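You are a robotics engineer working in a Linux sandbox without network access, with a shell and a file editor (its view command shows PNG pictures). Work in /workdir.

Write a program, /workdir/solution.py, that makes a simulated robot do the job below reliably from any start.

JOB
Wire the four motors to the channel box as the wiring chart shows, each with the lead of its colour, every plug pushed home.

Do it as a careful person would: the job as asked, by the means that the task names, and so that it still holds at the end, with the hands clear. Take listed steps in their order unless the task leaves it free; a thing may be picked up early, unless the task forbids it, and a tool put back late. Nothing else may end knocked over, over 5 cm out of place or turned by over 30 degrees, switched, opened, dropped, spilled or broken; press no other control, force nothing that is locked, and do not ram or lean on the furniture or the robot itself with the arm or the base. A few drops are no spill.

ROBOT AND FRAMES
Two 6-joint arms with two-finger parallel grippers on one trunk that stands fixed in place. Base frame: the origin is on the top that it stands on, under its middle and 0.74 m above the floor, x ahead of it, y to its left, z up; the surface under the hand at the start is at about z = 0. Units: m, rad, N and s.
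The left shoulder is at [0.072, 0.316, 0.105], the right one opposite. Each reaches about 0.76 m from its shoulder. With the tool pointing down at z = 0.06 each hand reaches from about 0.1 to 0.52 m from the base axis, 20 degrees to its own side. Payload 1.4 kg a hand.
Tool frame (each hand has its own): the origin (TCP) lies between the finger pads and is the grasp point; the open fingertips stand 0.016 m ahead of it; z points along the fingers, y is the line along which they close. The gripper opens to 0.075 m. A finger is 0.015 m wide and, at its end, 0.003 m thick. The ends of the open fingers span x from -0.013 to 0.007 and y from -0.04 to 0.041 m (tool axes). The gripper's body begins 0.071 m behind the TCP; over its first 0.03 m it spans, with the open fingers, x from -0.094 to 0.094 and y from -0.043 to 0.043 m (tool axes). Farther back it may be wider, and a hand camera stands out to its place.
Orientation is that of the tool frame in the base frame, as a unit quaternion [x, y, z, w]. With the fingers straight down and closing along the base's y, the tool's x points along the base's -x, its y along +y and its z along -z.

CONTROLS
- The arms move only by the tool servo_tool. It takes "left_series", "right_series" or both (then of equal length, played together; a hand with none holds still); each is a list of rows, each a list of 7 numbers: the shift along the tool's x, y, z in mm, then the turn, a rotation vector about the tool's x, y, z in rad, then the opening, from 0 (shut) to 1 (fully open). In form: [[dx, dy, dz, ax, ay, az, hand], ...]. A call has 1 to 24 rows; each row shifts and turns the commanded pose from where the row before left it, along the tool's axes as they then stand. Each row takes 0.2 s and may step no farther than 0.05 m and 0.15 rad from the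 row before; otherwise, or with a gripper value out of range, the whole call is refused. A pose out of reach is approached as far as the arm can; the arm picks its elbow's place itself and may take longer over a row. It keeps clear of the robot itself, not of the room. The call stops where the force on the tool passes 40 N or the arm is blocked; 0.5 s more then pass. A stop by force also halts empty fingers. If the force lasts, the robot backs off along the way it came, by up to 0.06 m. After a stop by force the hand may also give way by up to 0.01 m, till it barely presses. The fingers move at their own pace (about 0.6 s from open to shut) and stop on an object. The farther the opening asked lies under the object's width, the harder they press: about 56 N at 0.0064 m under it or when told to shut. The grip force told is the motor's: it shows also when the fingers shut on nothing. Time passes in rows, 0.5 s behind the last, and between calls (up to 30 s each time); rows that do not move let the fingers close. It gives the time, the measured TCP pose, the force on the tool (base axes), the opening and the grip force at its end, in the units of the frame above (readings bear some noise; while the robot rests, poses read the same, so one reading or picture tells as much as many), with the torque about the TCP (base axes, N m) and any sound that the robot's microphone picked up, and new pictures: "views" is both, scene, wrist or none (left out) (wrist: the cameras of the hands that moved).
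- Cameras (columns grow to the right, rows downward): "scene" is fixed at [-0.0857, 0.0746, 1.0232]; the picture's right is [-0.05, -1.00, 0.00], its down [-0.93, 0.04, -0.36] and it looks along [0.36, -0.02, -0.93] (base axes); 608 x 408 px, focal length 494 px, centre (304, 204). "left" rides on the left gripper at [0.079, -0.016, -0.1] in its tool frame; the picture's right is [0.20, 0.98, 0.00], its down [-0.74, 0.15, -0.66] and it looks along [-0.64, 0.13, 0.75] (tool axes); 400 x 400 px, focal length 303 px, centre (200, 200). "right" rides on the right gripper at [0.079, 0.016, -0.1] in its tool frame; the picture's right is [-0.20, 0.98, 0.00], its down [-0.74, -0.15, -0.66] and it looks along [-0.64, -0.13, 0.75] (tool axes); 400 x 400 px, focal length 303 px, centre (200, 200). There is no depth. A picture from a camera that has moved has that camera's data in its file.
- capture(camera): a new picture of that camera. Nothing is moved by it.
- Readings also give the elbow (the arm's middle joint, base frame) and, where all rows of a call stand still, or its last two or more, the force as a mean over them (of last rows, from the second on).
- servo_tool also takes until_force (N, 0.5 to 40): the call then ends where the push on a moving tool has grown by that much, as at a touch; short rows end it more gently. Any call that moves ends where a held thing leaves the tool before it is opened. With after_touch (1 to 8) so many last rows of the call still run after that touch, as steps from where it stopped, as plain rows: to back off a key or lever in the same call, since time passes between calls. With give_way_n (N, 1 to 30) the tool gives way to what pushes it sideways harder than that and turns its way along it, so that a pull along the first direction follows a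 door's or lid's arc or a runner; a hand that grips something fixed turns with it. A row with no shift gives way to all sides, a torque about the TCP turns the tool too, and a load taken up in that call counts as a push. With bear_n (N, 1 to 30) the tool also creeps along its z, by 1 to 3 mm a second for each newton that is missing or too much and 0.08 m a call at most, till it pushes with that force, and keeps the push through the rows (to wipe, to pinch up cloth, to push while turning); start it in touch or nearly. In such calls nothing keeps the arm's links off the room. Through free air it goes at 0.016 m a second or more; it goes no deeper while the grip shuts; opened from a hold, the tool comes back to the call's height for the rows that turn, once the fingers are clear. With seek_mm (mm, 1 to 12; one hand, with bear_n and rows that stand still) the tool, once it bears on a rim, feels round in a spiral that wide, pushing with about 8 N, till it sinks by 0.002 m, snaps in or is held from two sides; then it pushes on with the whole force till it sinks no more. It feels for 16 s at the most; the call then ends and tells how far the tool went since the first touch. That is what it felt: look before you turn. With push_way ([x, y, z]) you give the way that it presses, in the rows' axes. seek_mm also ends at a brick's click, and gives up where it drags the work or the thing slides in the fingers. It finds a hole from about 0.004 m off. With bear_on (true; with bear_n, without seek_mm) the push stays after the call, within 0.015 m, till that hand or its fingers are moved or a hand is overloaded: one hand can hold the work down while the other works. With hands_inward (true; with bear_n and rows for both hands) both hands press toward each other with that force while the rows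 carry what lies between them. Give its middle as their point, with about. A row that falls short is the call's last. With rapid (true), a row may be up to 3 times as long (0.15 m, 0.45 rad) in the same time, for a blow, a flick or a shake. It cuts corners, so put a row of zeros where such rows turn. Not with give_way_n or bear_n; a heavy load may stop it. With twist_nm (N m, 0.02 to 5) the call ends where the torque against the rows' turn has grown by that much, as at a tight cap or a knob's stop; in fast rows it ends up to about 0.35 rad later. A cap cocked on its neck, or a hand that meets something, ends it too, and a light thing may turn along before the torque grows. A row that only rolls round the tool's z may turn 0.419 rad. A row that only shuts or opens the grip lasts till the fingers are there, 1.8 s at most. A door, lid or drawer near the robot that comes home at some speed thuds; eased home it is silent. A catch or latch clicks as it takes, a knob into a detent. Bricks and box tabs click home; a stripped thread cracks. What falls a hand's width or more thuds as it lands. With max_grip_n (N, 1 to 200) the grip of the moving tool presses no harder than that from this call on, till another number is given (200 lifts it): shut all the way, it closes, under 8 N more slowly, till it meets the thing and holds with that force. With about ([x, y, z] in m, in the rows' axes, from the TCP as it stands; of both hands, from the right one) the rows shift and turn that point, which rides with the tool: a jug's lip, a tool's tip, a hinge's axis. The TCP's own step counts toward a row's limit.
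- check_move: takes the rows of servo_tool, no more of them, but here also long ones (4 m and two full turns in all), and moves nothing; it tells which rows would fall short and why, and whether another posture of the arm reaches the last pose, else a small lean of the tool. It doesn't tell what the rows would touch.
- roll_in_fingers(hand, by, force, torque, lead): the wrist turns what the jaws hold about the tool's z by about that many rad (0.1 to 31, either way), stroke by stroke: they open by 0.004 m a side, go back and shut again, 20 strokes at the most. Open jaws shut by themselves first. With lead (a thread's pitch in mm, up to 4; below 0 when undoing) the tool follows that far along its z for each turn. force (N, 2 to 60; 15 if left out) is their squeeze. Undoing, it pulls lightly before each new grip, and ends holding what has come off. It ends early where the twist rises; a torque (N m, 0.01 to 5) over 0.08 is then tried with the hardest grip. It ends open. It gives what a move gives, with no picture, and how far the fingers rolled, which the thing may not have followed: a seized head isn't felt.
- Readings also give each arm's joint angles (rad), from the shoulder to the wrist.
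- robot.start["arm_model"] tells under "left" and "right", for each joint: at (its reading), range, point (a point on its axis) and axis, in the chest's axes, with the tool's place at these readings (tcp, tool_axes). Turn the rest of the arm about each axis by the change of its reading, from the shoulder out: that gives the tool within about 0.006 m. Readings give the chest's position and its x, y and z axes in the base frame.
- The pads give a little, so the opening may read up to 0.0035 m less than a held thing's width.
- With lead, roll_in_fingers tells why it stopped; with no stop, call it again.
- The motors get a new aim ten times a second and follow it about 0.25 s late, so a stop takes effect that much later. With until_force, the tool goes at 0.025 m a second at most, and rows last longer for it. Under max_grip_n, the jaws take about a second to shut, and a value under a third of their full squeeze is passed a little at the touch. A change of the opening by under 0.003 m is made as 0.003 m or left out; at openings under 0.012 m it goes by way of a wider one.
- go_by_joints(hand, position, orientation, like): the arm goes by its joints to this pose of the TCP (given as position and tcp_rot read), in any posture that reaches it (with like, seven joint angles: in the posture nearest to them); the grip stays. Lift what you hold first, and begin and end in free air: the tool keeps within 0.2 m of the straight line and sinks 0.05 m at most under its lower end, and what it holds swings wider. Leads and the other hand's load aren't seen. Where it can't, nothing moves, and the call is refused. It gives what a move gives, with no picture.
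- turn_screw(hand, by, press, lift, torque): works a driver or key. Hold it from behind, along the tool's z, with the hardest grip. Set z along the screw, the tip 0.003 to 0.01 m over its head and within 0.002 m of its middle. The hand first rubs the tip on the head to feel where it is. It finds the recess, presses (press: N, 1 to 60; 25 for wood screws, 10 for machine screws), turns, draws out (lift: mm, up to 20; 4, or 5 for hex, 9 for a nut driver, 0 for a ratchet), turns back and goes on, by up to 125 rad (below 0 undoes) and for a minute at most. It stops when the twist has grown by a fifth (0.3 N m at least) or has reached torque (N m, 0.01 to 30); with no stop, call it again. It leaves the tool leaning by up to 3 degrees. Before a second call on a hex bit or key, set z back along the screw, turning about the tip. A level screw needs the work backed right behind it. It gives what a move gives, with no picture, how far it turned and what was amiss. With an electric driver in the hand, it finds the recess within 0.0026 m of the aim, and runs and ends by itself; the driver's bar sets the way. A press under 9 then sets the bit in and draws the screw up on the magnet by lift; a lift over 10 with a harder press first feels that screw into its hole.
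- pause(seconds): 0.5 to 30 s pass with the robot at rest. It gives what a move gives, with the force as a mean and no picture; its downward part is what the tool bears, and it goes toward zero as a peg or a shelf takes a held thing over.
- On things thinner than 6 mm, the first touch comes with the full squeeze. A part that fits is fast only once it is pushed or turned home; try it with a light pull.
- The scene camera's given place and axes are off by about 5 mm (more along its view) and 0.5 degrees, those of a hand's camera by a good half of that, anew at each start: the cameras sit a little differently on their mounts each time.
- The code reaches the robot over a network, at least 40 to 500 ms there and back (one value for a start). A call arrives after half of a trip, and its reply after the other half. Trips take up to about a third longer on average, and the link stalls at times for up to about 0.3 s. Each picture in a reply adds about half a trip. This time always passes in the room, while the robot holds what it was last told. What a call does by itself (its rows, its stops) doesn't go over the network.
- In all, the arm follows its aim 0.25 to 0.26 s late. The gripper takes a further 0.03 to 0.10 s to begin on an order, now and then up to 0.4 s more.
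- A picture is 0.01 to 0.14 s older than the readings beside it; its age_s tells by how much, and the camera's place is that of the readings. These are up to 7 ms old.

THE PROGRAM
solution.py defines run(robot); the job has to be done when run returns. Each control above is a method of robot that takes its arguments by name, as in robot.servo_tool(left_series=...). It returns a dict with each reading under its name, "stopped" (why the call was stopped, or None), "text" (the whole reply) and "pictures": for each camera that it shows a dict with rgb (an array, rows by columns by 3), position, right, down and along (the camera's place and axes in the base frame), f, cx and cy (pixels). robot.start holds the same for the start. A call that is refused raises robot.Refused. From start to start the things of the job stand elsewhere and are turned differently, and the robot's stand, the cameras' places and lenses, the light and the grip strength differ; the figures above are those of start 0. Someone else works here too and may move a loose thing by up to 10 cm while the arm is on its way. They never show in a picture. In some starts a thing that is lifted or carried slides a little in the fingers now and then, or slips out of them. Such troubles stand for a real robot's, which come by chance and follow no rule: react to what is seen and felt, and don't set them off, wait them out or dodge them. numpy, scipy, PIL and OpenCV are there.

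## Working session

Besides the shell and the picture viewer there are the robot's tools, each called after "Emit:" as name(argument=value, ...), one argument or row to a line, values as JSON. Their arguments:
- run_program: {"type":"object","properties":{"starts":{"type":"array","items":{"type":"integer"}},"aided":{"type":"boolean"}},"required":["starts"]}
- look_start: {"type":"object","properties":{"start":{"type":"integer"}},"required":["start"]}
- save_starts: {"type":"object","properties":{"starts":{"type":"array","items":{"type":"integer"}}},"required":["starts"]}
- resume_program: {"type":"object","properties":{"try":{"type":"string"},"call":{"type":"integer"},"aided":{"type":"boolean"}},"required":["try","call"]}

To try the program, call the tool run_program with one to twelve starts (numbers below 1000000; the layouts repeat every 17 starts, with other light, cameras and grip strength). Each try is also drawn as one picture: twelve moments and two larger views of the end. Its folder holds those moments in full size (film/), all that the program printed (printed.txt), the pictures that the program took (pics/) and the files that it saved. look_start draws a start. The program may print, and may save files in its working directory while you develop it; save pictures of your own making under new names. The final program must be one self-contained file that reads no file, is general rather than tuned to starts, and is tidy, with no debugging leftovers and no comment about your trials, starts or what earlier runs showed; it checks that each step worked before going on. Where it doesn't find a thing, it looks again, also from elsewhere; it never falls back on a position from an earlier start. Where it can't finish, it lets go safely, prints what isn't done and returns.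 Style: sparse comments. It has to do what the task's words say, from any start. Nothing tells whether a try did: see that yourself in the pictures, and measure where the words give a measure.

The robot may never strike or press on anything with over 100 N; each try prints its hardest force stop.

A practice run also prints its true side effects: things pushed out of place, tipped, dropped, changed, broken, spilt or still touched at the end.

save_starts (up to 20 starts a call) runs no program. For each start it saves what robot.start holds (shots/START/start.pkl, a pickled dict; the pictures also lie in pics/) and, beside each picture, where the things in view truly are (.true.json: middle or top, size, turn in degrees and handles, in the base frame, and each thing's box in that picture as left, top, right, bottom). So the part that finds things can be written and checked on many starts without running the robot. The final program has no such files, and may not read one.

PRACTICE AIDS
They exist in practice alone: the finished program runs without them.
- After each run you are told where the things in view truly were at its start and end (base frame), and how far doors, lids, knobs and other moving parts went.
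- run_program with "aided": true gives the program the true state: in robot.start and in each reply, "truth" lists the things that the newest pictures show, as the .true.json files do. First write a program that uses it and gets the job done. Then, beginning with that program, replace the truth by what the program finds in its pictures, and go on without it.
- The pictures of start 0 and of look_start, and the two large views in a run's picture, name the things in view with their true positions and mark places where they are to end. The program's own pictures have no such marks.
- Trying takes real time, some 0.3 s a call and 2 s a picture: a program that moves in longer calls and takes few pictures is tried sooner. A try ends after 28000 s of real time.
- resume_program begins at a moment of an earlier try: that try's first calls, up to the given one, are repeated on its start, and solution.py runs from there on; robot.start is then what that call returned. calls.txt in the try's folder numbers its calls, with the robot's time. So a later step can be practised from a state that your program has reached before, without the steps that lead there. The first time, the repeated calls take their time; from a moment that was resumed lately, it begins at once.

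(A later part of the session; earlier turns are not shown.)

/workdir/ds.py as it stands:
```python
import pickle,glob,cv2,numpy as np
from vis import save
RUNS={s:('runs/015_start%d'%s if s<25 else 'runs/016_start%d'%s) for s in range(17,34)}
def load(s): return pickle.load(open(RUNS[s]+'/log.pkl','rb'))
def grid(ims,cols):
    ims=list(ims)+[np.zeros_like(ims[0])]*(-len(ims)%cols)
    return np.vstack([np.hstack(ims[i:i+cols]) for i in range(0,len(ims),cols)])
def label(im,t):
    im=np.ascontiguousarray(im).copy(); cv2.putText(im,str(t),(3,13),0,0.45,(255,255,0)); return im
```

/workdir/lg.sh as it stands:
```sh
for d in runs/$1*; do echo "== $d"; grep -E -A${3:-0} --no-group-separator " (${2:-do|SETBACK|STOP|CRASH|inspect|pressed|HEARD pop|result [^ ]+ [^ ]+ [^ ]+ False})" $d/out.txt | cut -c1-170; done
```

```bash
cd /workdir && awk '$1>=91 && $1<=154' runs/028_start45/out.txt | grep -v -E " (rig|slid|touch|push) " | cut -c1-150 | head -70; python fv.py 028_start45 "(tag in('held','aim') and 91<=call<=154) or (tag=='rig' and call in (24,57,91,120,154,286)) or (tag=='plugfit' and call in (286,289,296))" 5 200
```

```text
91 180 plugfit #43 share 0.98 seen 59 bloom 0.07 x [ 1.3 -0.9  0.3] [-1.5 -0.6 -0.4] black [204.6 98.9 6.1]
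91 180 plugfit #44 share 0.88 seen 52 bloom 0.11 x [1.4 0.  0.3] [-1.6 -1.5  1.4] black [236.9 97.7 6.1]
91 180 plugfit #45 share 0.75 seen 24 bloom -0.13 x [-6.1  1.7  2.7] [ -4.1   1.3 -17.7] black [95.6 258.5 8.6]
91 180 plugfit #46 share 0.69 seen 13 bloom -0.01 x [3.6 1.7 1.8] [ 6.6 -2.6 -6.1] black [95.0 236.1 7.6]
91 180 option black RIGHT [204.6 98.9 6.1] 126.8 1.168 ['right'] -0.7717
91 180 option black 4 [204.6 98.9 6.1] 126.8 1.168 ['right'] -0.7517
91 180 option black RIGHT [236.9 97.7 6.1] 106.1 7.313 ['right'] -0.6551
91 180 option black 4 [236.9 97.7 6.1] 106.1 7.313 ['right'] -0.6351
91 180 option black RIGHT [95.6 258.5 8.6] -97.91 0 [] -0.3825
91 180 option black 4 [95.6 258.5 8.6] -97.91 0 [] -0.3625
91 180 do black RIGHT right [204.6 98.9] 126.8
93 186 plugfit #47 share 0.94 seen 80 bloom 0.29 x [ 4.6 -0.4  2. ] [-3.2 -3.3 -0.6] black [202.1 102.8 7.8]
95 189 aim #48 share 0.92 seen 83 bloom 0.33 x [ 1.   0.8 -0. ] [-4.  -2.  -0.4] black False [200.9 103.1 8.2]
100 196 aim #49 share 0.86 seen 77 bloom 0.57 x [-2.3 -0.2 -0.2] [-5.2 -0.3 -0.8] black False [202.5 101.4 9.3]
100 196 miss 3.785 [1.7 -1.1 3.8] 0.6541 -0
101 197 gap 10.9
104 205 held #51 share 0.95 seen 42 bloom 0.16 x [-0.8 -0.   0. ] [-0.1  0.7  0.1] black
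108 212 held #54 share 1.00 seen 24 bloom 0.16 x [-0.3  0.  -0.2] [0.  0.6 0. ] black
108 212 line [1.3 -11.3 -5.4]
109 214 line [3.7 -7.9 -1.8]
110 216 line [5.1 -7.8 -0.8]
111 218 line [4.5 -6.6 -2.3]
111 218 SETBACK a cord holds the black plug back
120 235 plugfit #57 share 0.68 seen 22 bloom -0.13 x [-7.1  2.1  3.2] [ -7.6   1.8 -15.4] black [95.7 256.3 9.0]
120 235 plugfit #58 share 0.87 seen 61 bloom -0.17 x [ 0.7 -0.4  1.4] [-15.7  -6.7  -3.3] black [318.0 41.4 7.2]
120 235 plugfit #59 share 0.96 seen 57 bloom 0.10 x [-0.2 -0.4 -0. ] [-2.2 -1.1 -0.2] black [253.4 88.5 5.8]
120 235 plugfit #60 share 0.69 seen 13 bloom -0.05 x [1.2 0.  0.7] [ 9.8 -3.3  4.1] black [94.7 217.8 6.5]
120 235 plugfit #61 share 0.82 seen 11 bloom 0.01 x [4.9 1.  1.9] [ 7.5 -1.2  7.9] black [95.3 219.0 7.8]
120 235 option black RIGHT [318.0 41.4 7.2] 31.91 19.5 ['left', 'right'] -0.4921
120 235 option black 4 [318.0 41.4 7.2] 31.91 19.5 ['left', 'right'] -0.4721
120 235 option black RIGHT [253.4 88.5 5.8] 103.3 0.1527 ['right'] -1.007
120 235 option black 4 [253.4 88.5 5.8] 103.3 0.1527 ['right'] -0.9874
120 235 do black RIGHT right [253.4 88.5] 103.3
122 241 plugfit #62 share 0.96 seen 81 bloom 0.34 x [ 3.9 -0.3  1. ] [-4.8 -2.3 -1. ] black [252.8 92.4 6.8]
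124 244 aim #63 share 0.98 seen 83 bloom 0.71 x [-1.4  2.3 -1.3] [-3.8 -2.1  0.2] black False [250.9 90.5 8.8]
129 251 aim #64 share 0.87 seen 76 bloom 0.66 x [ 0.5 -0.8 -0.4] [-3.1 -2.1  0.2] black False [251.6 91.1 8.1]
129 251 miss 2.646 [-3.0 2.5 2.6] -0.2467 -0
130 252 gap 10.9
132 259 held #66 share 0.94 seen 49 bloom 0.30 x [-0.6 -0.1 -0.1] [0.1 1.6 0.2] black
136 265 held #69 share 0.98 seen 46 bloom 0.19 x [-0.7 -0.1 -0.1] [-0.   2.2  0.1] black
136 265 line [3.2 2.1 -0.6]
137 268 line [4.8 0.0 0.1]
138 270 set [-1.0 -0.3 0.5]
145 279 HEARD snap
147 281 held #72 share 0.98 seen 48 bloom 0.30 x [-0.3 -0.  -0.2] [0.1 1.5 0. ] black
147 281 result RIGHT [0.000 0.000] True err black right [0.9 0.5 -0.6] [0.2 0.9 0.4] seated [1.3 0.3 -0.4] held [2.3 -0.1 -0.4] [-0.011 -0.214 0.098]
151 290 plugfit #75 share 0.68 seen 44 bloom 0.08 x [ 9.1 -0.6  1.9] [ 7.1 -3.  17.3] black [383.1 27.1 7.7]
151 290 plugfit #76 share 0.76 seen 21 bloom -0.14 x [-6.9  1.1  3.1] [ -3.7   1.4 -17.3] black [95.0 260.5 8.9]
151 290 plugfit #77 share 0.66 seen 44 bloom 0.18 x [-0.5 -8.8 -1.1] [-2.1 -0.5  4.2] black [371.8 17.7 4.7]
154 299 plugfit #79 share 0.88 seen 16 bloom 0.27 x [-0.8  0.5 -0.6] [ 6.5  0.6 -1.2] black [84.8 383.3 5.2]
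154 299 plugfit #80 share 0.97 seen 36 bloom 0.01 x [-0.4  0.1 -0.1] [ 0.4 -0.9  1. ] green [282.9 472.0 5.7]
154 299 plugfit #81 share 1.00 seen 21 bloom -0.06 x [-1.2 -1.4 -0.2] [-1.3 -0.7 -1.7] green [322.5 463.7 5.6]
154 299 plugfit #82 share 1.00 seen 21 bloom -0.05 x [ 1.3 -0.6  0.6] [-1.2 -0.6 -0.6] green [322.2 462.6 6.4]
154 299 option green 3 [282.9 472.0 5.7] 80.46 0 ['left'] -1.132
154 299 option green FAN [282.9 472.0 5.7] 80.46 0 ['left'] -1.112
154 299 plugfit #83 share 1.00 seen 36 bloom 0.11 x [ 0.8 -0.4  0.1] [ 4.2 -1.7 -1.9] blue [198.7 463.7 5.9]
154 299 plugfit #84 share 1.00 seen 36 bloom 0.10 x [-1.3 -1.3 -0.3] [-0.2 -2.3 -3. ] blue [239.5 462.7 5.5]
154 299 option blue 1 [198.7 463.7 5.9] 90.61 0 ['left'] -0.7947
154 299 option blue LEFT [198.7 463.7 5.9] 90.61 0 ['left'] -0.7747
154 299 option blue 1 [239.5 462.7 5.5] 89.94 0 ['left'] -0.9579
154 299 option blue LEFT [239.5 462.7 5.5] 89.94 0 ['left'] -0.9379
154 299 do green 3 left [282.9 472.0] 80.46
[6, 24, 42, 48, 49, 51, 54, 56, 63, 64, 66, 69, 72, 78, 147, 148, 149, 150, 151, 152]
```

View /workdir/v/a.png

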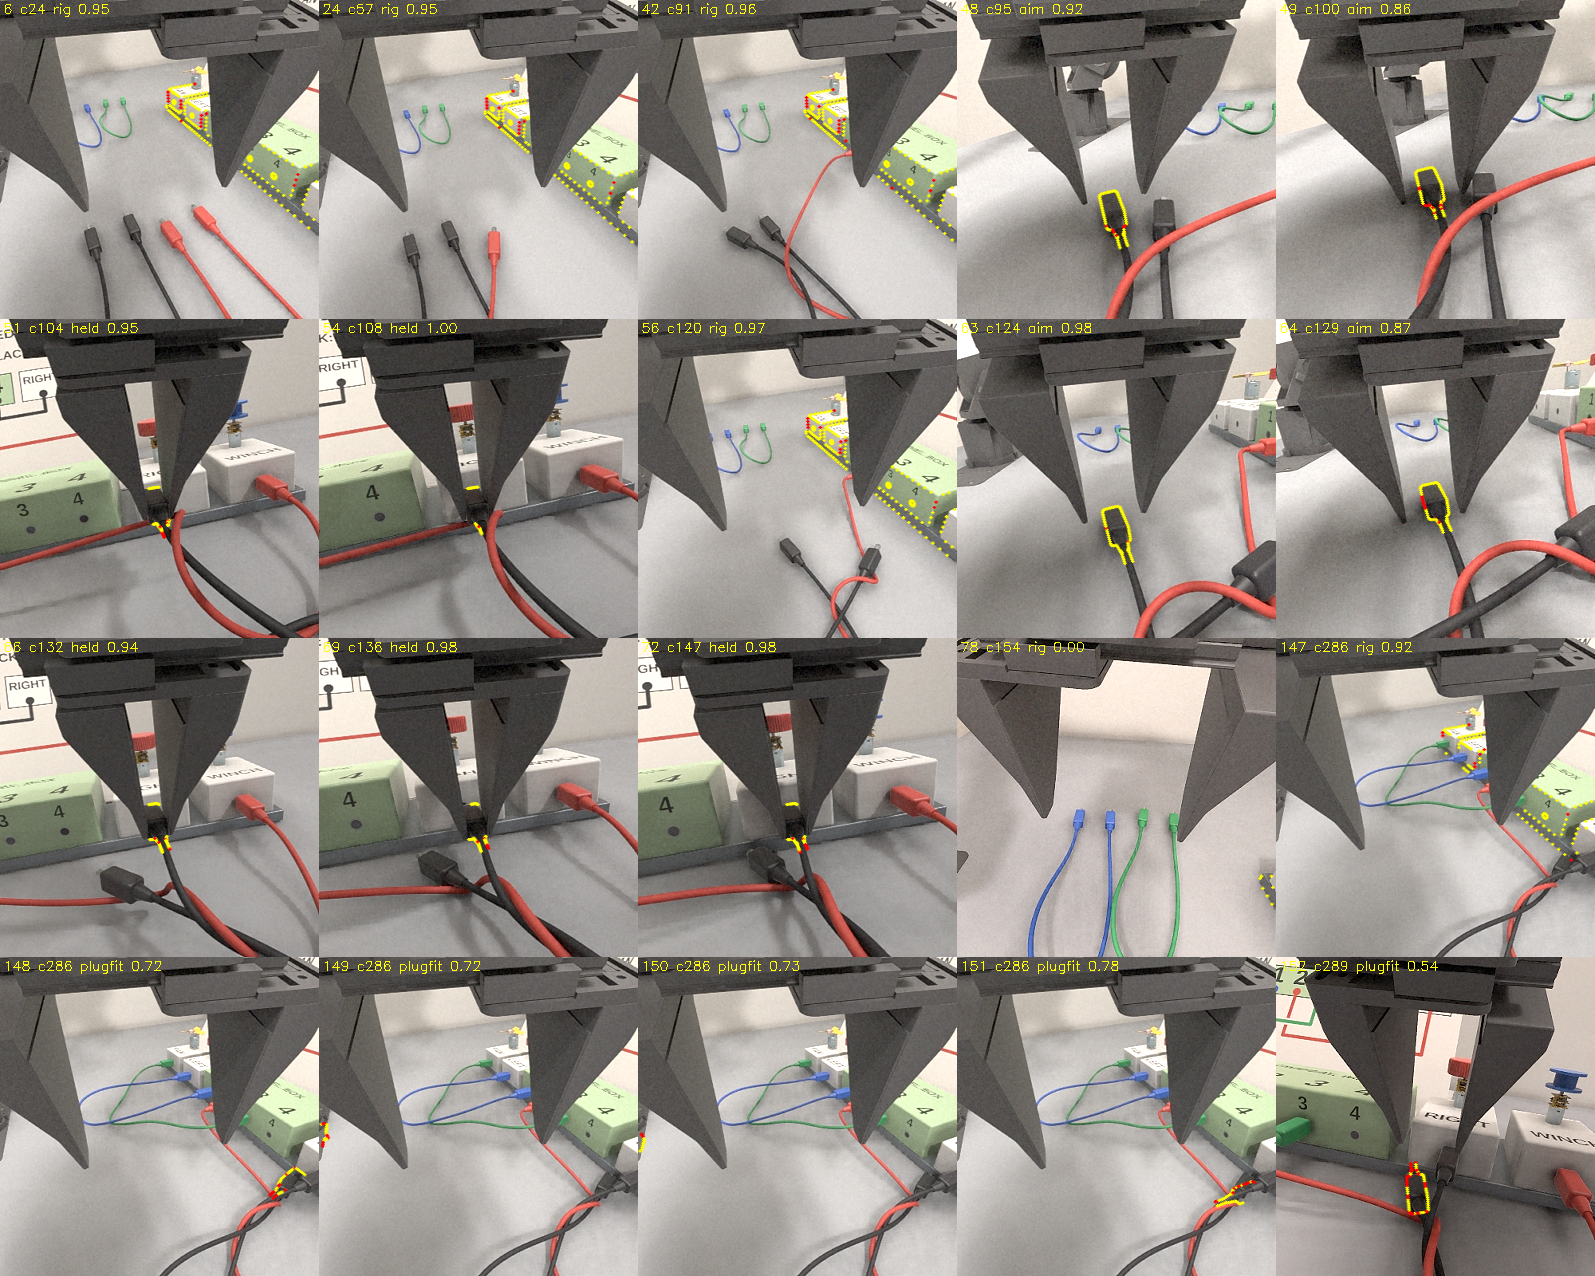

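```bash
cd /workdir && ls runs/028_start44/pics | sed -n '1,6p'; python fv.py 028_start44 "tag=='rig' and call in (184,187) or (tag=='aim' and call in (333,340,355,366,374)) or (tag=='held' and call in (377,398,419)) or (tag=='plugfit' and call in (328,548))" 5 200; for s in 46 48 49 56; do sh lg.sh 028_start$s; done
```

```text
000_left.json
000_left.png
000_right.json
000_right.png
000_scene.json
000_scene.png
[77, 78, 155, 157, 158, 163, 164, 165, 167, 173, 179, 260, 261]
== runs/028_start46
24 60 do black RIGHT right [292.8 65.0] 77.34
57 129 do red WINCH right [297.4 -25.4] 106.9
90 198 do black 4 right [244.1 30.2] 100
129 276 do red 2 right [294.4 9.7] 76.25
149 318 SETBACK a cord holds the red plug back
157 336 do red 2 left [345.9 116.3] 41.97
197 423 do green 3 left [333.4 402.5] 86.35
228 487 do blue 1 left [214.1 360.9] 82.02
262 556 do blue LEFT left [266.1 346.6] 85.33
291 607 SETBACK the fingers could not be set around the blue plug
293 611 do blue LEFT left [251.7 346.7] 91.57
345 711 do green FAN left [282.1 340.8] 80
372 767 result FAN [0.000 0.000] False held [2.4 -0.0 -0.4] [-0.087 0.002 0.073]
400 823 inspect set() set()
== runs/028_start48
24 53 do red WINCH right [311.7 72.7] 91.25
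47 95 result WINCH [0.000 0.000] False held [-2.4 0.1 -0.5] [-0.022 -0.312 -0.150]
70 132 do red 2 right [271.2 51.3] 79.48
93 172 result 2 [0.000 0.000] False held [-0.397 0.003 -0.243] [-0.074 0.137 0.044]
113 205 do black RIGHT right [202.3 -31.6] 83.15
144 257 do black 4 right [254.3 -1.7] 107.5
153 272 SETBACK the black plug is not where it was
155 276 do black 4 right [248.6 -1.5] 112
157 281 SETBACK the black plug is not where it was
159 286 do black 4 left [248.6 -1.0] 112 1 to [223.9 -1.5] 26.92
163 298 SETBACK the black plug is not where it was
167 310 do black 4 right [247.9 -1.2] 111.9 2 to [252.9 28.9] 26.92
186 345 do black 4 left [257.0 41.6] 64.43
228 423 do green 3 left [311.2 350.1] 89.72
261 480 do blue 1 left [231.0 399.5] 91.41
292 534 do blue LEFT left [192.1 393.7] 103.1
322 587 do green FAN left [261.5 316.5] 96.29
357 648 inspect set() set()
== runs/028_start49
24 60 do red WINCH right [239.4 23.9] 91.08
53 115 do red 2 right [200.1 18.5] 69.83
72 152 SETBACK a cord holds the red plug back
80 168 do red 2 left [251.6 91.1] 54.09
116 240 do black RIGHT right [127.9 10.9] 88.29
148 298 do black 4 right [168.4 9.9] 94.88
184 368 do green 3 left [256.0 331.8] 93.46
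216 428 do blue 1 left [165.4 364.1] 91.95 2 to [183.1 395.0] 2.862
236 471 do blue 1 left [181.0 411.4] 51.47
272 543 do green FAN left [275.4 233.1] 29.6
282 562 SETBACK the green plug is not where it was
302 620 do green FAN right [271.9 225.4] -142.4 1 to [223.7 163.3] -74.92
306 634 SETBACK the green plug is not where it was
338 720 do tug left 3 [178.7 285.5] [199.1 246.3]
352 755 do blue LEFT left [176.7 286.9] 125.7 2 to [218.3 288.7] 28.24
355 766 SETBACK the blue plug lies out of this hand's reach
358 776 do green FAN left [277.0 232.2] 37.34
423 926 do tug left 1 [182.3 273.9] [187.9 266.6]
426 935 STOP ["left hand out of reach, approached as far as the arm can: row 7 (row 7: the arm would meet the robot's body; short by 0.005 m and 0.0 rad)"]
426 935 SETBACK the arm was stopped
461 1032 do tug left 3 [210.5 279.0] [229.0 251.4]
469 1049 SETBACK the fingers did not close on the cord
503 1144 do tug left 3 [231.9 260.7] [229.9 226.2]
512 1163 SETBACK the fingers did not close on the cord
546 1258 do tug left 3 [213.7 259.4] [230.2 226.0]
559 1289 do blue LEFT left [175.5 271.7] 139.1 2 to [217.5 333.5] 53.97
580 1336 do blue LEFT left [227.7 334.3] 86.38
616 1407 inspect set() set()
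== runs/028_start56
25 76 do red WINCH right [249.3 74.8] 89.57
57 141 do red 2 right [209.2 55.5] 81.49
80 186 result 2 [0.000 0.000] False held [-1.3 0.1 -0.3] [-0.006 0.272 -0.020]
104 235 do black RIGHT right [204.5 22.3] 93.67
114 256 STOP stopped in row 12 (right hand): the force on the tool passed its limit at 40 N (the readings are from after the stop); the commanded pose is now the measured
114 256 SETBACK the arm was stopped on its way
125 279 do black RIGHT right [220.4 35.3] 89.95
150 329 result RIGHT [0.000 0.000] False held [4.0 -0.5 1.8] [-0.1 1.7 0.4]
173 372 result RIGHT [0.000 0.000] False held [4.5 -0.3 1.0] [0.0 3.0 0.3]
189 403 result RIGHT [0.0 1.5] False held [4.2 -0.6 2.2] [-0.178 -0.212 0.495]
205 434 result RIGHT [0.0 -1.5] False held [4.6 -0.3 1.0] [0.0 2.8 0.3]
219 461 result RIGHT [1.5 0.0] False held [4.5 -0.2 0.9] [0.0 3.3 0.3]
233 488 result RIGHT [-1.5 0.0] False held [1.5 -0.2 0.6] [-0.0 6.4 0.3]
235 492 SETBACK the black plug did not go into socket RIGHT
243 510 do black RIGHT left [263.5 2.9] 39.28
283 597 do green 3 left [277.3 397.0] 102.5
315 662 do blue 1 left [181.1 403.5] 88.22
350 732 do blue LEFT left [141.7 403.3] 89.41
355 744 STOP ["left hand out of reach, approached as far as the arm can: row 5 (row 5: the arm would meet the robot's body; short by 0.003 m and 0.0 rad)"]
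355 744 SETBACK the arm was stopped
359 753 do green FAN left [239.4 368.4] 71.93
389 813 do blue LEFT left [139.1 404.8] 89.93
394 825 STOP ["left hand out of reach, approached as far as the arm can: row 5 (row 5: the arm would meet the robot's body; short by 0.004 m and 0.0 rad)"]
394 825 SETBACK the arm was stopped
398 834 do blue LEFT left [138.7 407.3] 89.77 2 to [177.1 408.5] 1.751
418 879 do blue LEFT left [182.2 404.4] 49.18
465 983 do black 4 right [128.1 -18.0] 123.8
502 1061 inspect set() set()
```

View /workdir/v/a.png

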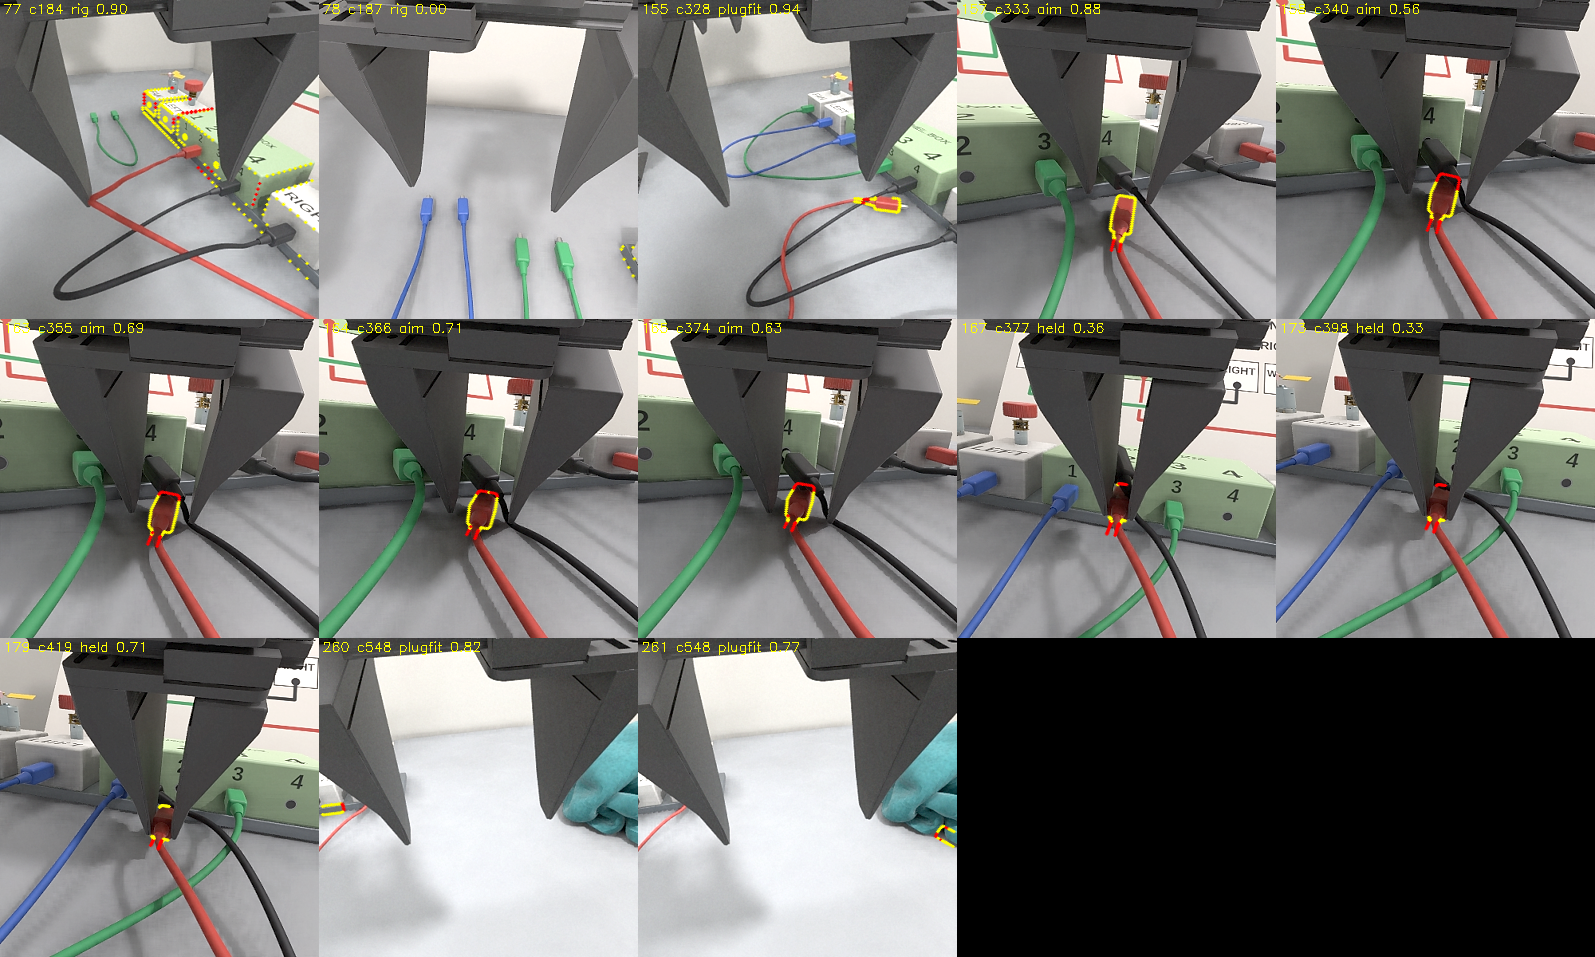

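```bash
cd /workdir; wc -l src/*.py; cat src/a_head.py src/b_arm.py
```

```text
   67 src/a_head.py
  163 src/b_arm.py
  217 src/c_vision.py
  138 src/d_rig.py
   51 src/dev.py
  125 src/e_plug.py
  406 src/f_hand.py
  286 src/g_job.py
 1453 total
"""Wires the motors of a test rig to its channel box as the wiring chart shows."""
import copy
import itertools

import cv2
import numpy as np
from scipy.linalg import block_diag
from scipy.ndimage import map_coordinates
from scipy.spatial.transform import Rotation

HANDS = ("left", "right")
UP = np.array([0.0, 0.0, 1.0])


class Setback(Exception):
    """A step did not work out; the job may go on after a fresh look."""


def rot(v):
    angle = np.linalg.norm(v)
    if angle < 1e-12:
        return np.eye(3)
    x, y, z = np.asarray(v) / angle
    k = np.array([[0, -z, y], [z, 0, -x], [-y, x, 0]])
    return np.eye(3) + np.sin(angle) * k + (1 - np.cos(angle)) * k @ k


def rotvec(R):
    return Rotation.from_matrix(R).as_rotvec()


def wrap(angle):
    return (angle + np.pi) % (2 * np.pi) - np.pi


def frame(p=(0, 0, 0), R=None):
    T = np.eye(4)
    T[:3, 3] = p
    if R is not None:
        T[:3, :3] = R
    return T


def inverse(T):
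    return frame(-T[:3, :3].T @ T[:3, 3], T[:3, :3].T)


def apply(T, points):
    return np.asarray(points) @ T[:3, :3].T + T[:3, 3]


def flat(x, y, z, yaw):
    return frame((x, y, z), rot(UP * yaw))


def tool_pose(p, yaw, pitch):
    """Fingers down, leaning by pitch toward the heading yaw; the camera looks that way too."""
    return frame(p, rot(UP * yaw) @ rot([0, np.pi - pitch, 0]))


def shifted(T, by):
    return frame(T[:3, 3] + by, T[:3, :3])


def heading(T):
    return np.arctan2(-T[0, 1], T[1, 1])


# ---------------------------------------------------------------- arms

class Kinematics:
    JOINTS = [0, 1, 3, 4, 5, 6]

    def __init__(self, start, hand):
        model, chest = start["arm_model"][hand], np.array(start["chest position"])
        self.rest, self.limits, points, axes = (
            np.array(model[key])[self.JOINTS] for key in ("at", "range", "point", "axis"))
        self.points = points + chest
        self.axes = axes / np.linalg.norm(axes, axis=1)[:, None]
        self.tool = frame(model["tcp"] + chest, Rotation.from_matrix(np.transpose(model["tool_axes"])).as_matrix())
        self.base = self.points[0]

    def chain(self, q):
        """The tool's pose and the joints' points and axes."""
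        R, t, points, axes = np.eye(3), np.zeros(3), [], []
        for point, axis, turn in zip(self.points, self.axes, q - self.rest):
            points.append(R @ point + t)
            axes.append(R @ axis)
            R = R @ rot(axis * turn)
            t = points[-1] - R @ point
        return frame(t, R) @ self.tool, np.array(points), np.array(axes)

    def pose(self, q):
        return self.chain(q)[0]

    def jacobian(self, q):
        T, points, axes = self.chain(q)
        return T, np.vstack([np.cross(axes, T[:3, 3] - points).T, axes.T])

    def solve(self, goal, seed=None):
        if seed is None:
            out = goal[:3, 3] - 0.18 * goal[:3, 2] - self.base
            bearing = np.arctan2(out[1], out[0])
            seed = [bearing * self.axes[0, 2], 0.3, 1.6, 1.1, 1.57, 0.0]
            roll = self.chain(np.array(seed))[2][5, 2]
            seed[5] = wrap(heading(goal) - bearing) * np.sign(roll)
        q, weight = np.array(seed), np.repeat([1, 0.2], 3)
        for _ in range(25):
            T, J = self.jacobian(q)
            error = weight * np.r_[goal[:3, 3] - T[:3, 3], rotvec(goal[:3, :3] @ T[:3, :3].T)]
            if np.linalg.norm(error) < 2e-5:
                return q
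            J *= weight[:, None]
            step = np.linalg.solve(J.T @ J + 1e-5 * np.eye(6), J.T @ error)
            q = q + step * min(1, 0.5 / np.abs(step).max())
        return None

    def margin(self, q):
        """How far the joints are from their limits and the elbow from being stretched."""
        if q is None:
            return -1.0
        return min((q - self.limits[:, 0]).min(), (self.limits[:, 1] - q).min(), (q[2] - 0.3) / 3)


class Arm:
    """Steers one arm by its joints, making up for their friction and for the offsets of their readings."""
    STIFFNESS = np.array([80, 80, 80, 13, 10, 10.0])
    FRICTION = np.array([8, 18, 20, 21, 17, 13]) * 1e-3

    def __init__(self, robot, hand):
        self.robot, self.hand = robot, hand
        self.kin = Kinematics(robot.start, hand)
        self.offset = np.zeros(6)
        self.band = np.array([-self.FRICTION, self.FRICTION])
        self.opening, self.sounds = 1.0, []
        self.take(robot.start)
        self.command, self.aim, self.adrift = self.read_pose, self.q, True

    def take(self, reply):
        hand = self.hand
        angles = np.array(reply[hand + "_joint angles"])[Kinematics.JOINTS]
        self.read_pose = frame(reply[hand + "_position"], self.kin.pose(angles)[:3, :3])
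        refined = self.kin.solve(self.read_pose, angles)
        self.q = angles if refined is None else refined
        self.gap = reply[hand + "_finger_gap"]
        self.reply = reply
        if reply.get("heard"):
            self.sounds.append(str(reply["heard"]))

    @property
    def pose(self):
        return self.kin.pose(self.q + self.offset)

    def joints_for(self, goal, seed=None):
        q = self.kin.solve(goal, None if seed is None else seed + self.offset)
        return None if q is None else q - self.offset

    def send(self, aims, rest=2, **options):
        """Plays joint aims as rows; False if the robot stopped or fell short on the way."""
        rows = []
        for aim in aims:
            goal = self.kin.pose(aim)
            shift, turn = goal[:3, 3] - self.command[:3, 3], rotvec(self.command[:3, :3].T @ goal[:3, :3])
            count = int(max(np.linalg.norm(shift) / 0.045, np.linalg.norm(turn) / 0.14)) + 1
            for k in range(count):
                R = self.command[:3, :3] @ rot(turn * k / count)
                rows.append(np.r_[R.T @ shift * 1000 / count, turn / count, self.opening].tolist())
            self.command, self.aim = goal, aim
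        rows += [[0.0] * 6 + [self.opening]] * rest
        for k in range(0, len(rows), 24):
            self.take(self.robot.servo_tool(**{self.hand + "_series": rows[k:k + 24]}, **options))
            if self.reply["stopped"] or "out of reach" in self.reply["text"]:
                self.command, self.aim, self.adrift = self.read_pose, self.q, True
                return False
        return True

    def anchor(self):
        """Rows are relative, so after a stop one absolute move tells the commanded pose again."""
        if self.adrift:
            self.take(self.robot.go_by_joints(
                hand=self.hand, position=self.command[:3, 3].tolist(), like=self.reply[self.hand + "_joint angles"],
                orientation=Rotation.from_matrix(self.command[:3, :3]).as_quat().tolist()))
            self.adrift = False

    def follow(self, path, rest=2, learn=True):
        """Runs through joint readings, with each aim led ahead by the joint's friction."""
        path = np.array([self.q, *path])
        speed = np.diff(path, axis=0)
        way = np.clip(np.vstack([speed, speed[-1:]]) * len(speed) / 0.002, -1, 1)
        aims = path + self.band.mean(0) + way * (self.band[1] - self.band[0]) / 2
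        before = self.q
        if not self.send(aims, rest):
            return False
        lag = aims[-1] - self.q
        if learn and rest >= 2:
            for side, sign in enumerate((-1, 1)):
                moved = (sign * way[-1] >= 1) & (sign * (self.q - before) > 0.004) & (abs(lag) < 0.06)
                self.band[side, moved] += 0.4 * (lag - self.band[side])[moved]
        return True

    def line(self, start, goal, seed, step=0.035):
        """Joint readings along a straight line, or None where it leaves the arm's range."""
        end = self.joints_for(goal)
        if self.kin.margin(end) < 0.03:
            return None
        joints = self.kin.chain(end)[2][:, 2] * (end - seed)
        swing = np.sign(self.kin.axes[0, 2]) * (end - seed)[0] + joints[5]
        swing += wrap(heading(goal) - heading(start) - swing)
        lean = rotvec(start[:3, :3].T @ rot(-UP * swing) @ goal[:3, :3])
        shift = goal[:3, 3] - start[:3, 3]
        count = int(max(np.linalg.norm(shift) / step, (abs(swing) + np.linalg.norm(lean)) / 0.12)) + 1
        path = [seed]
        for t in np.arange(1, count + 1) / count:
            R = rot(UP * swing * t) @ start[:3, :3] @ rot(lean * t)
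            path.append(self.joints_for(frame(start[:3, 3] + shift * t, R), path[-1]))
            if self.kin.margin(path[-1]) < 0.03 or np.abs(path[-1] - path[-2]).max() > 0.45:
                return None
        return path[1:]

    def move(self, goal, step=0.035, **options):
        path = self.line(self.pose, goal, self.q, step)
        if path is None:
            raise Setback("a pose is out of reach")
        if not self.follow(path, **options):
            raise Setback("the arm was stopped")

    def set_opening(self, opening):
        self.opening = opening
        self.send([], rest=2)
```

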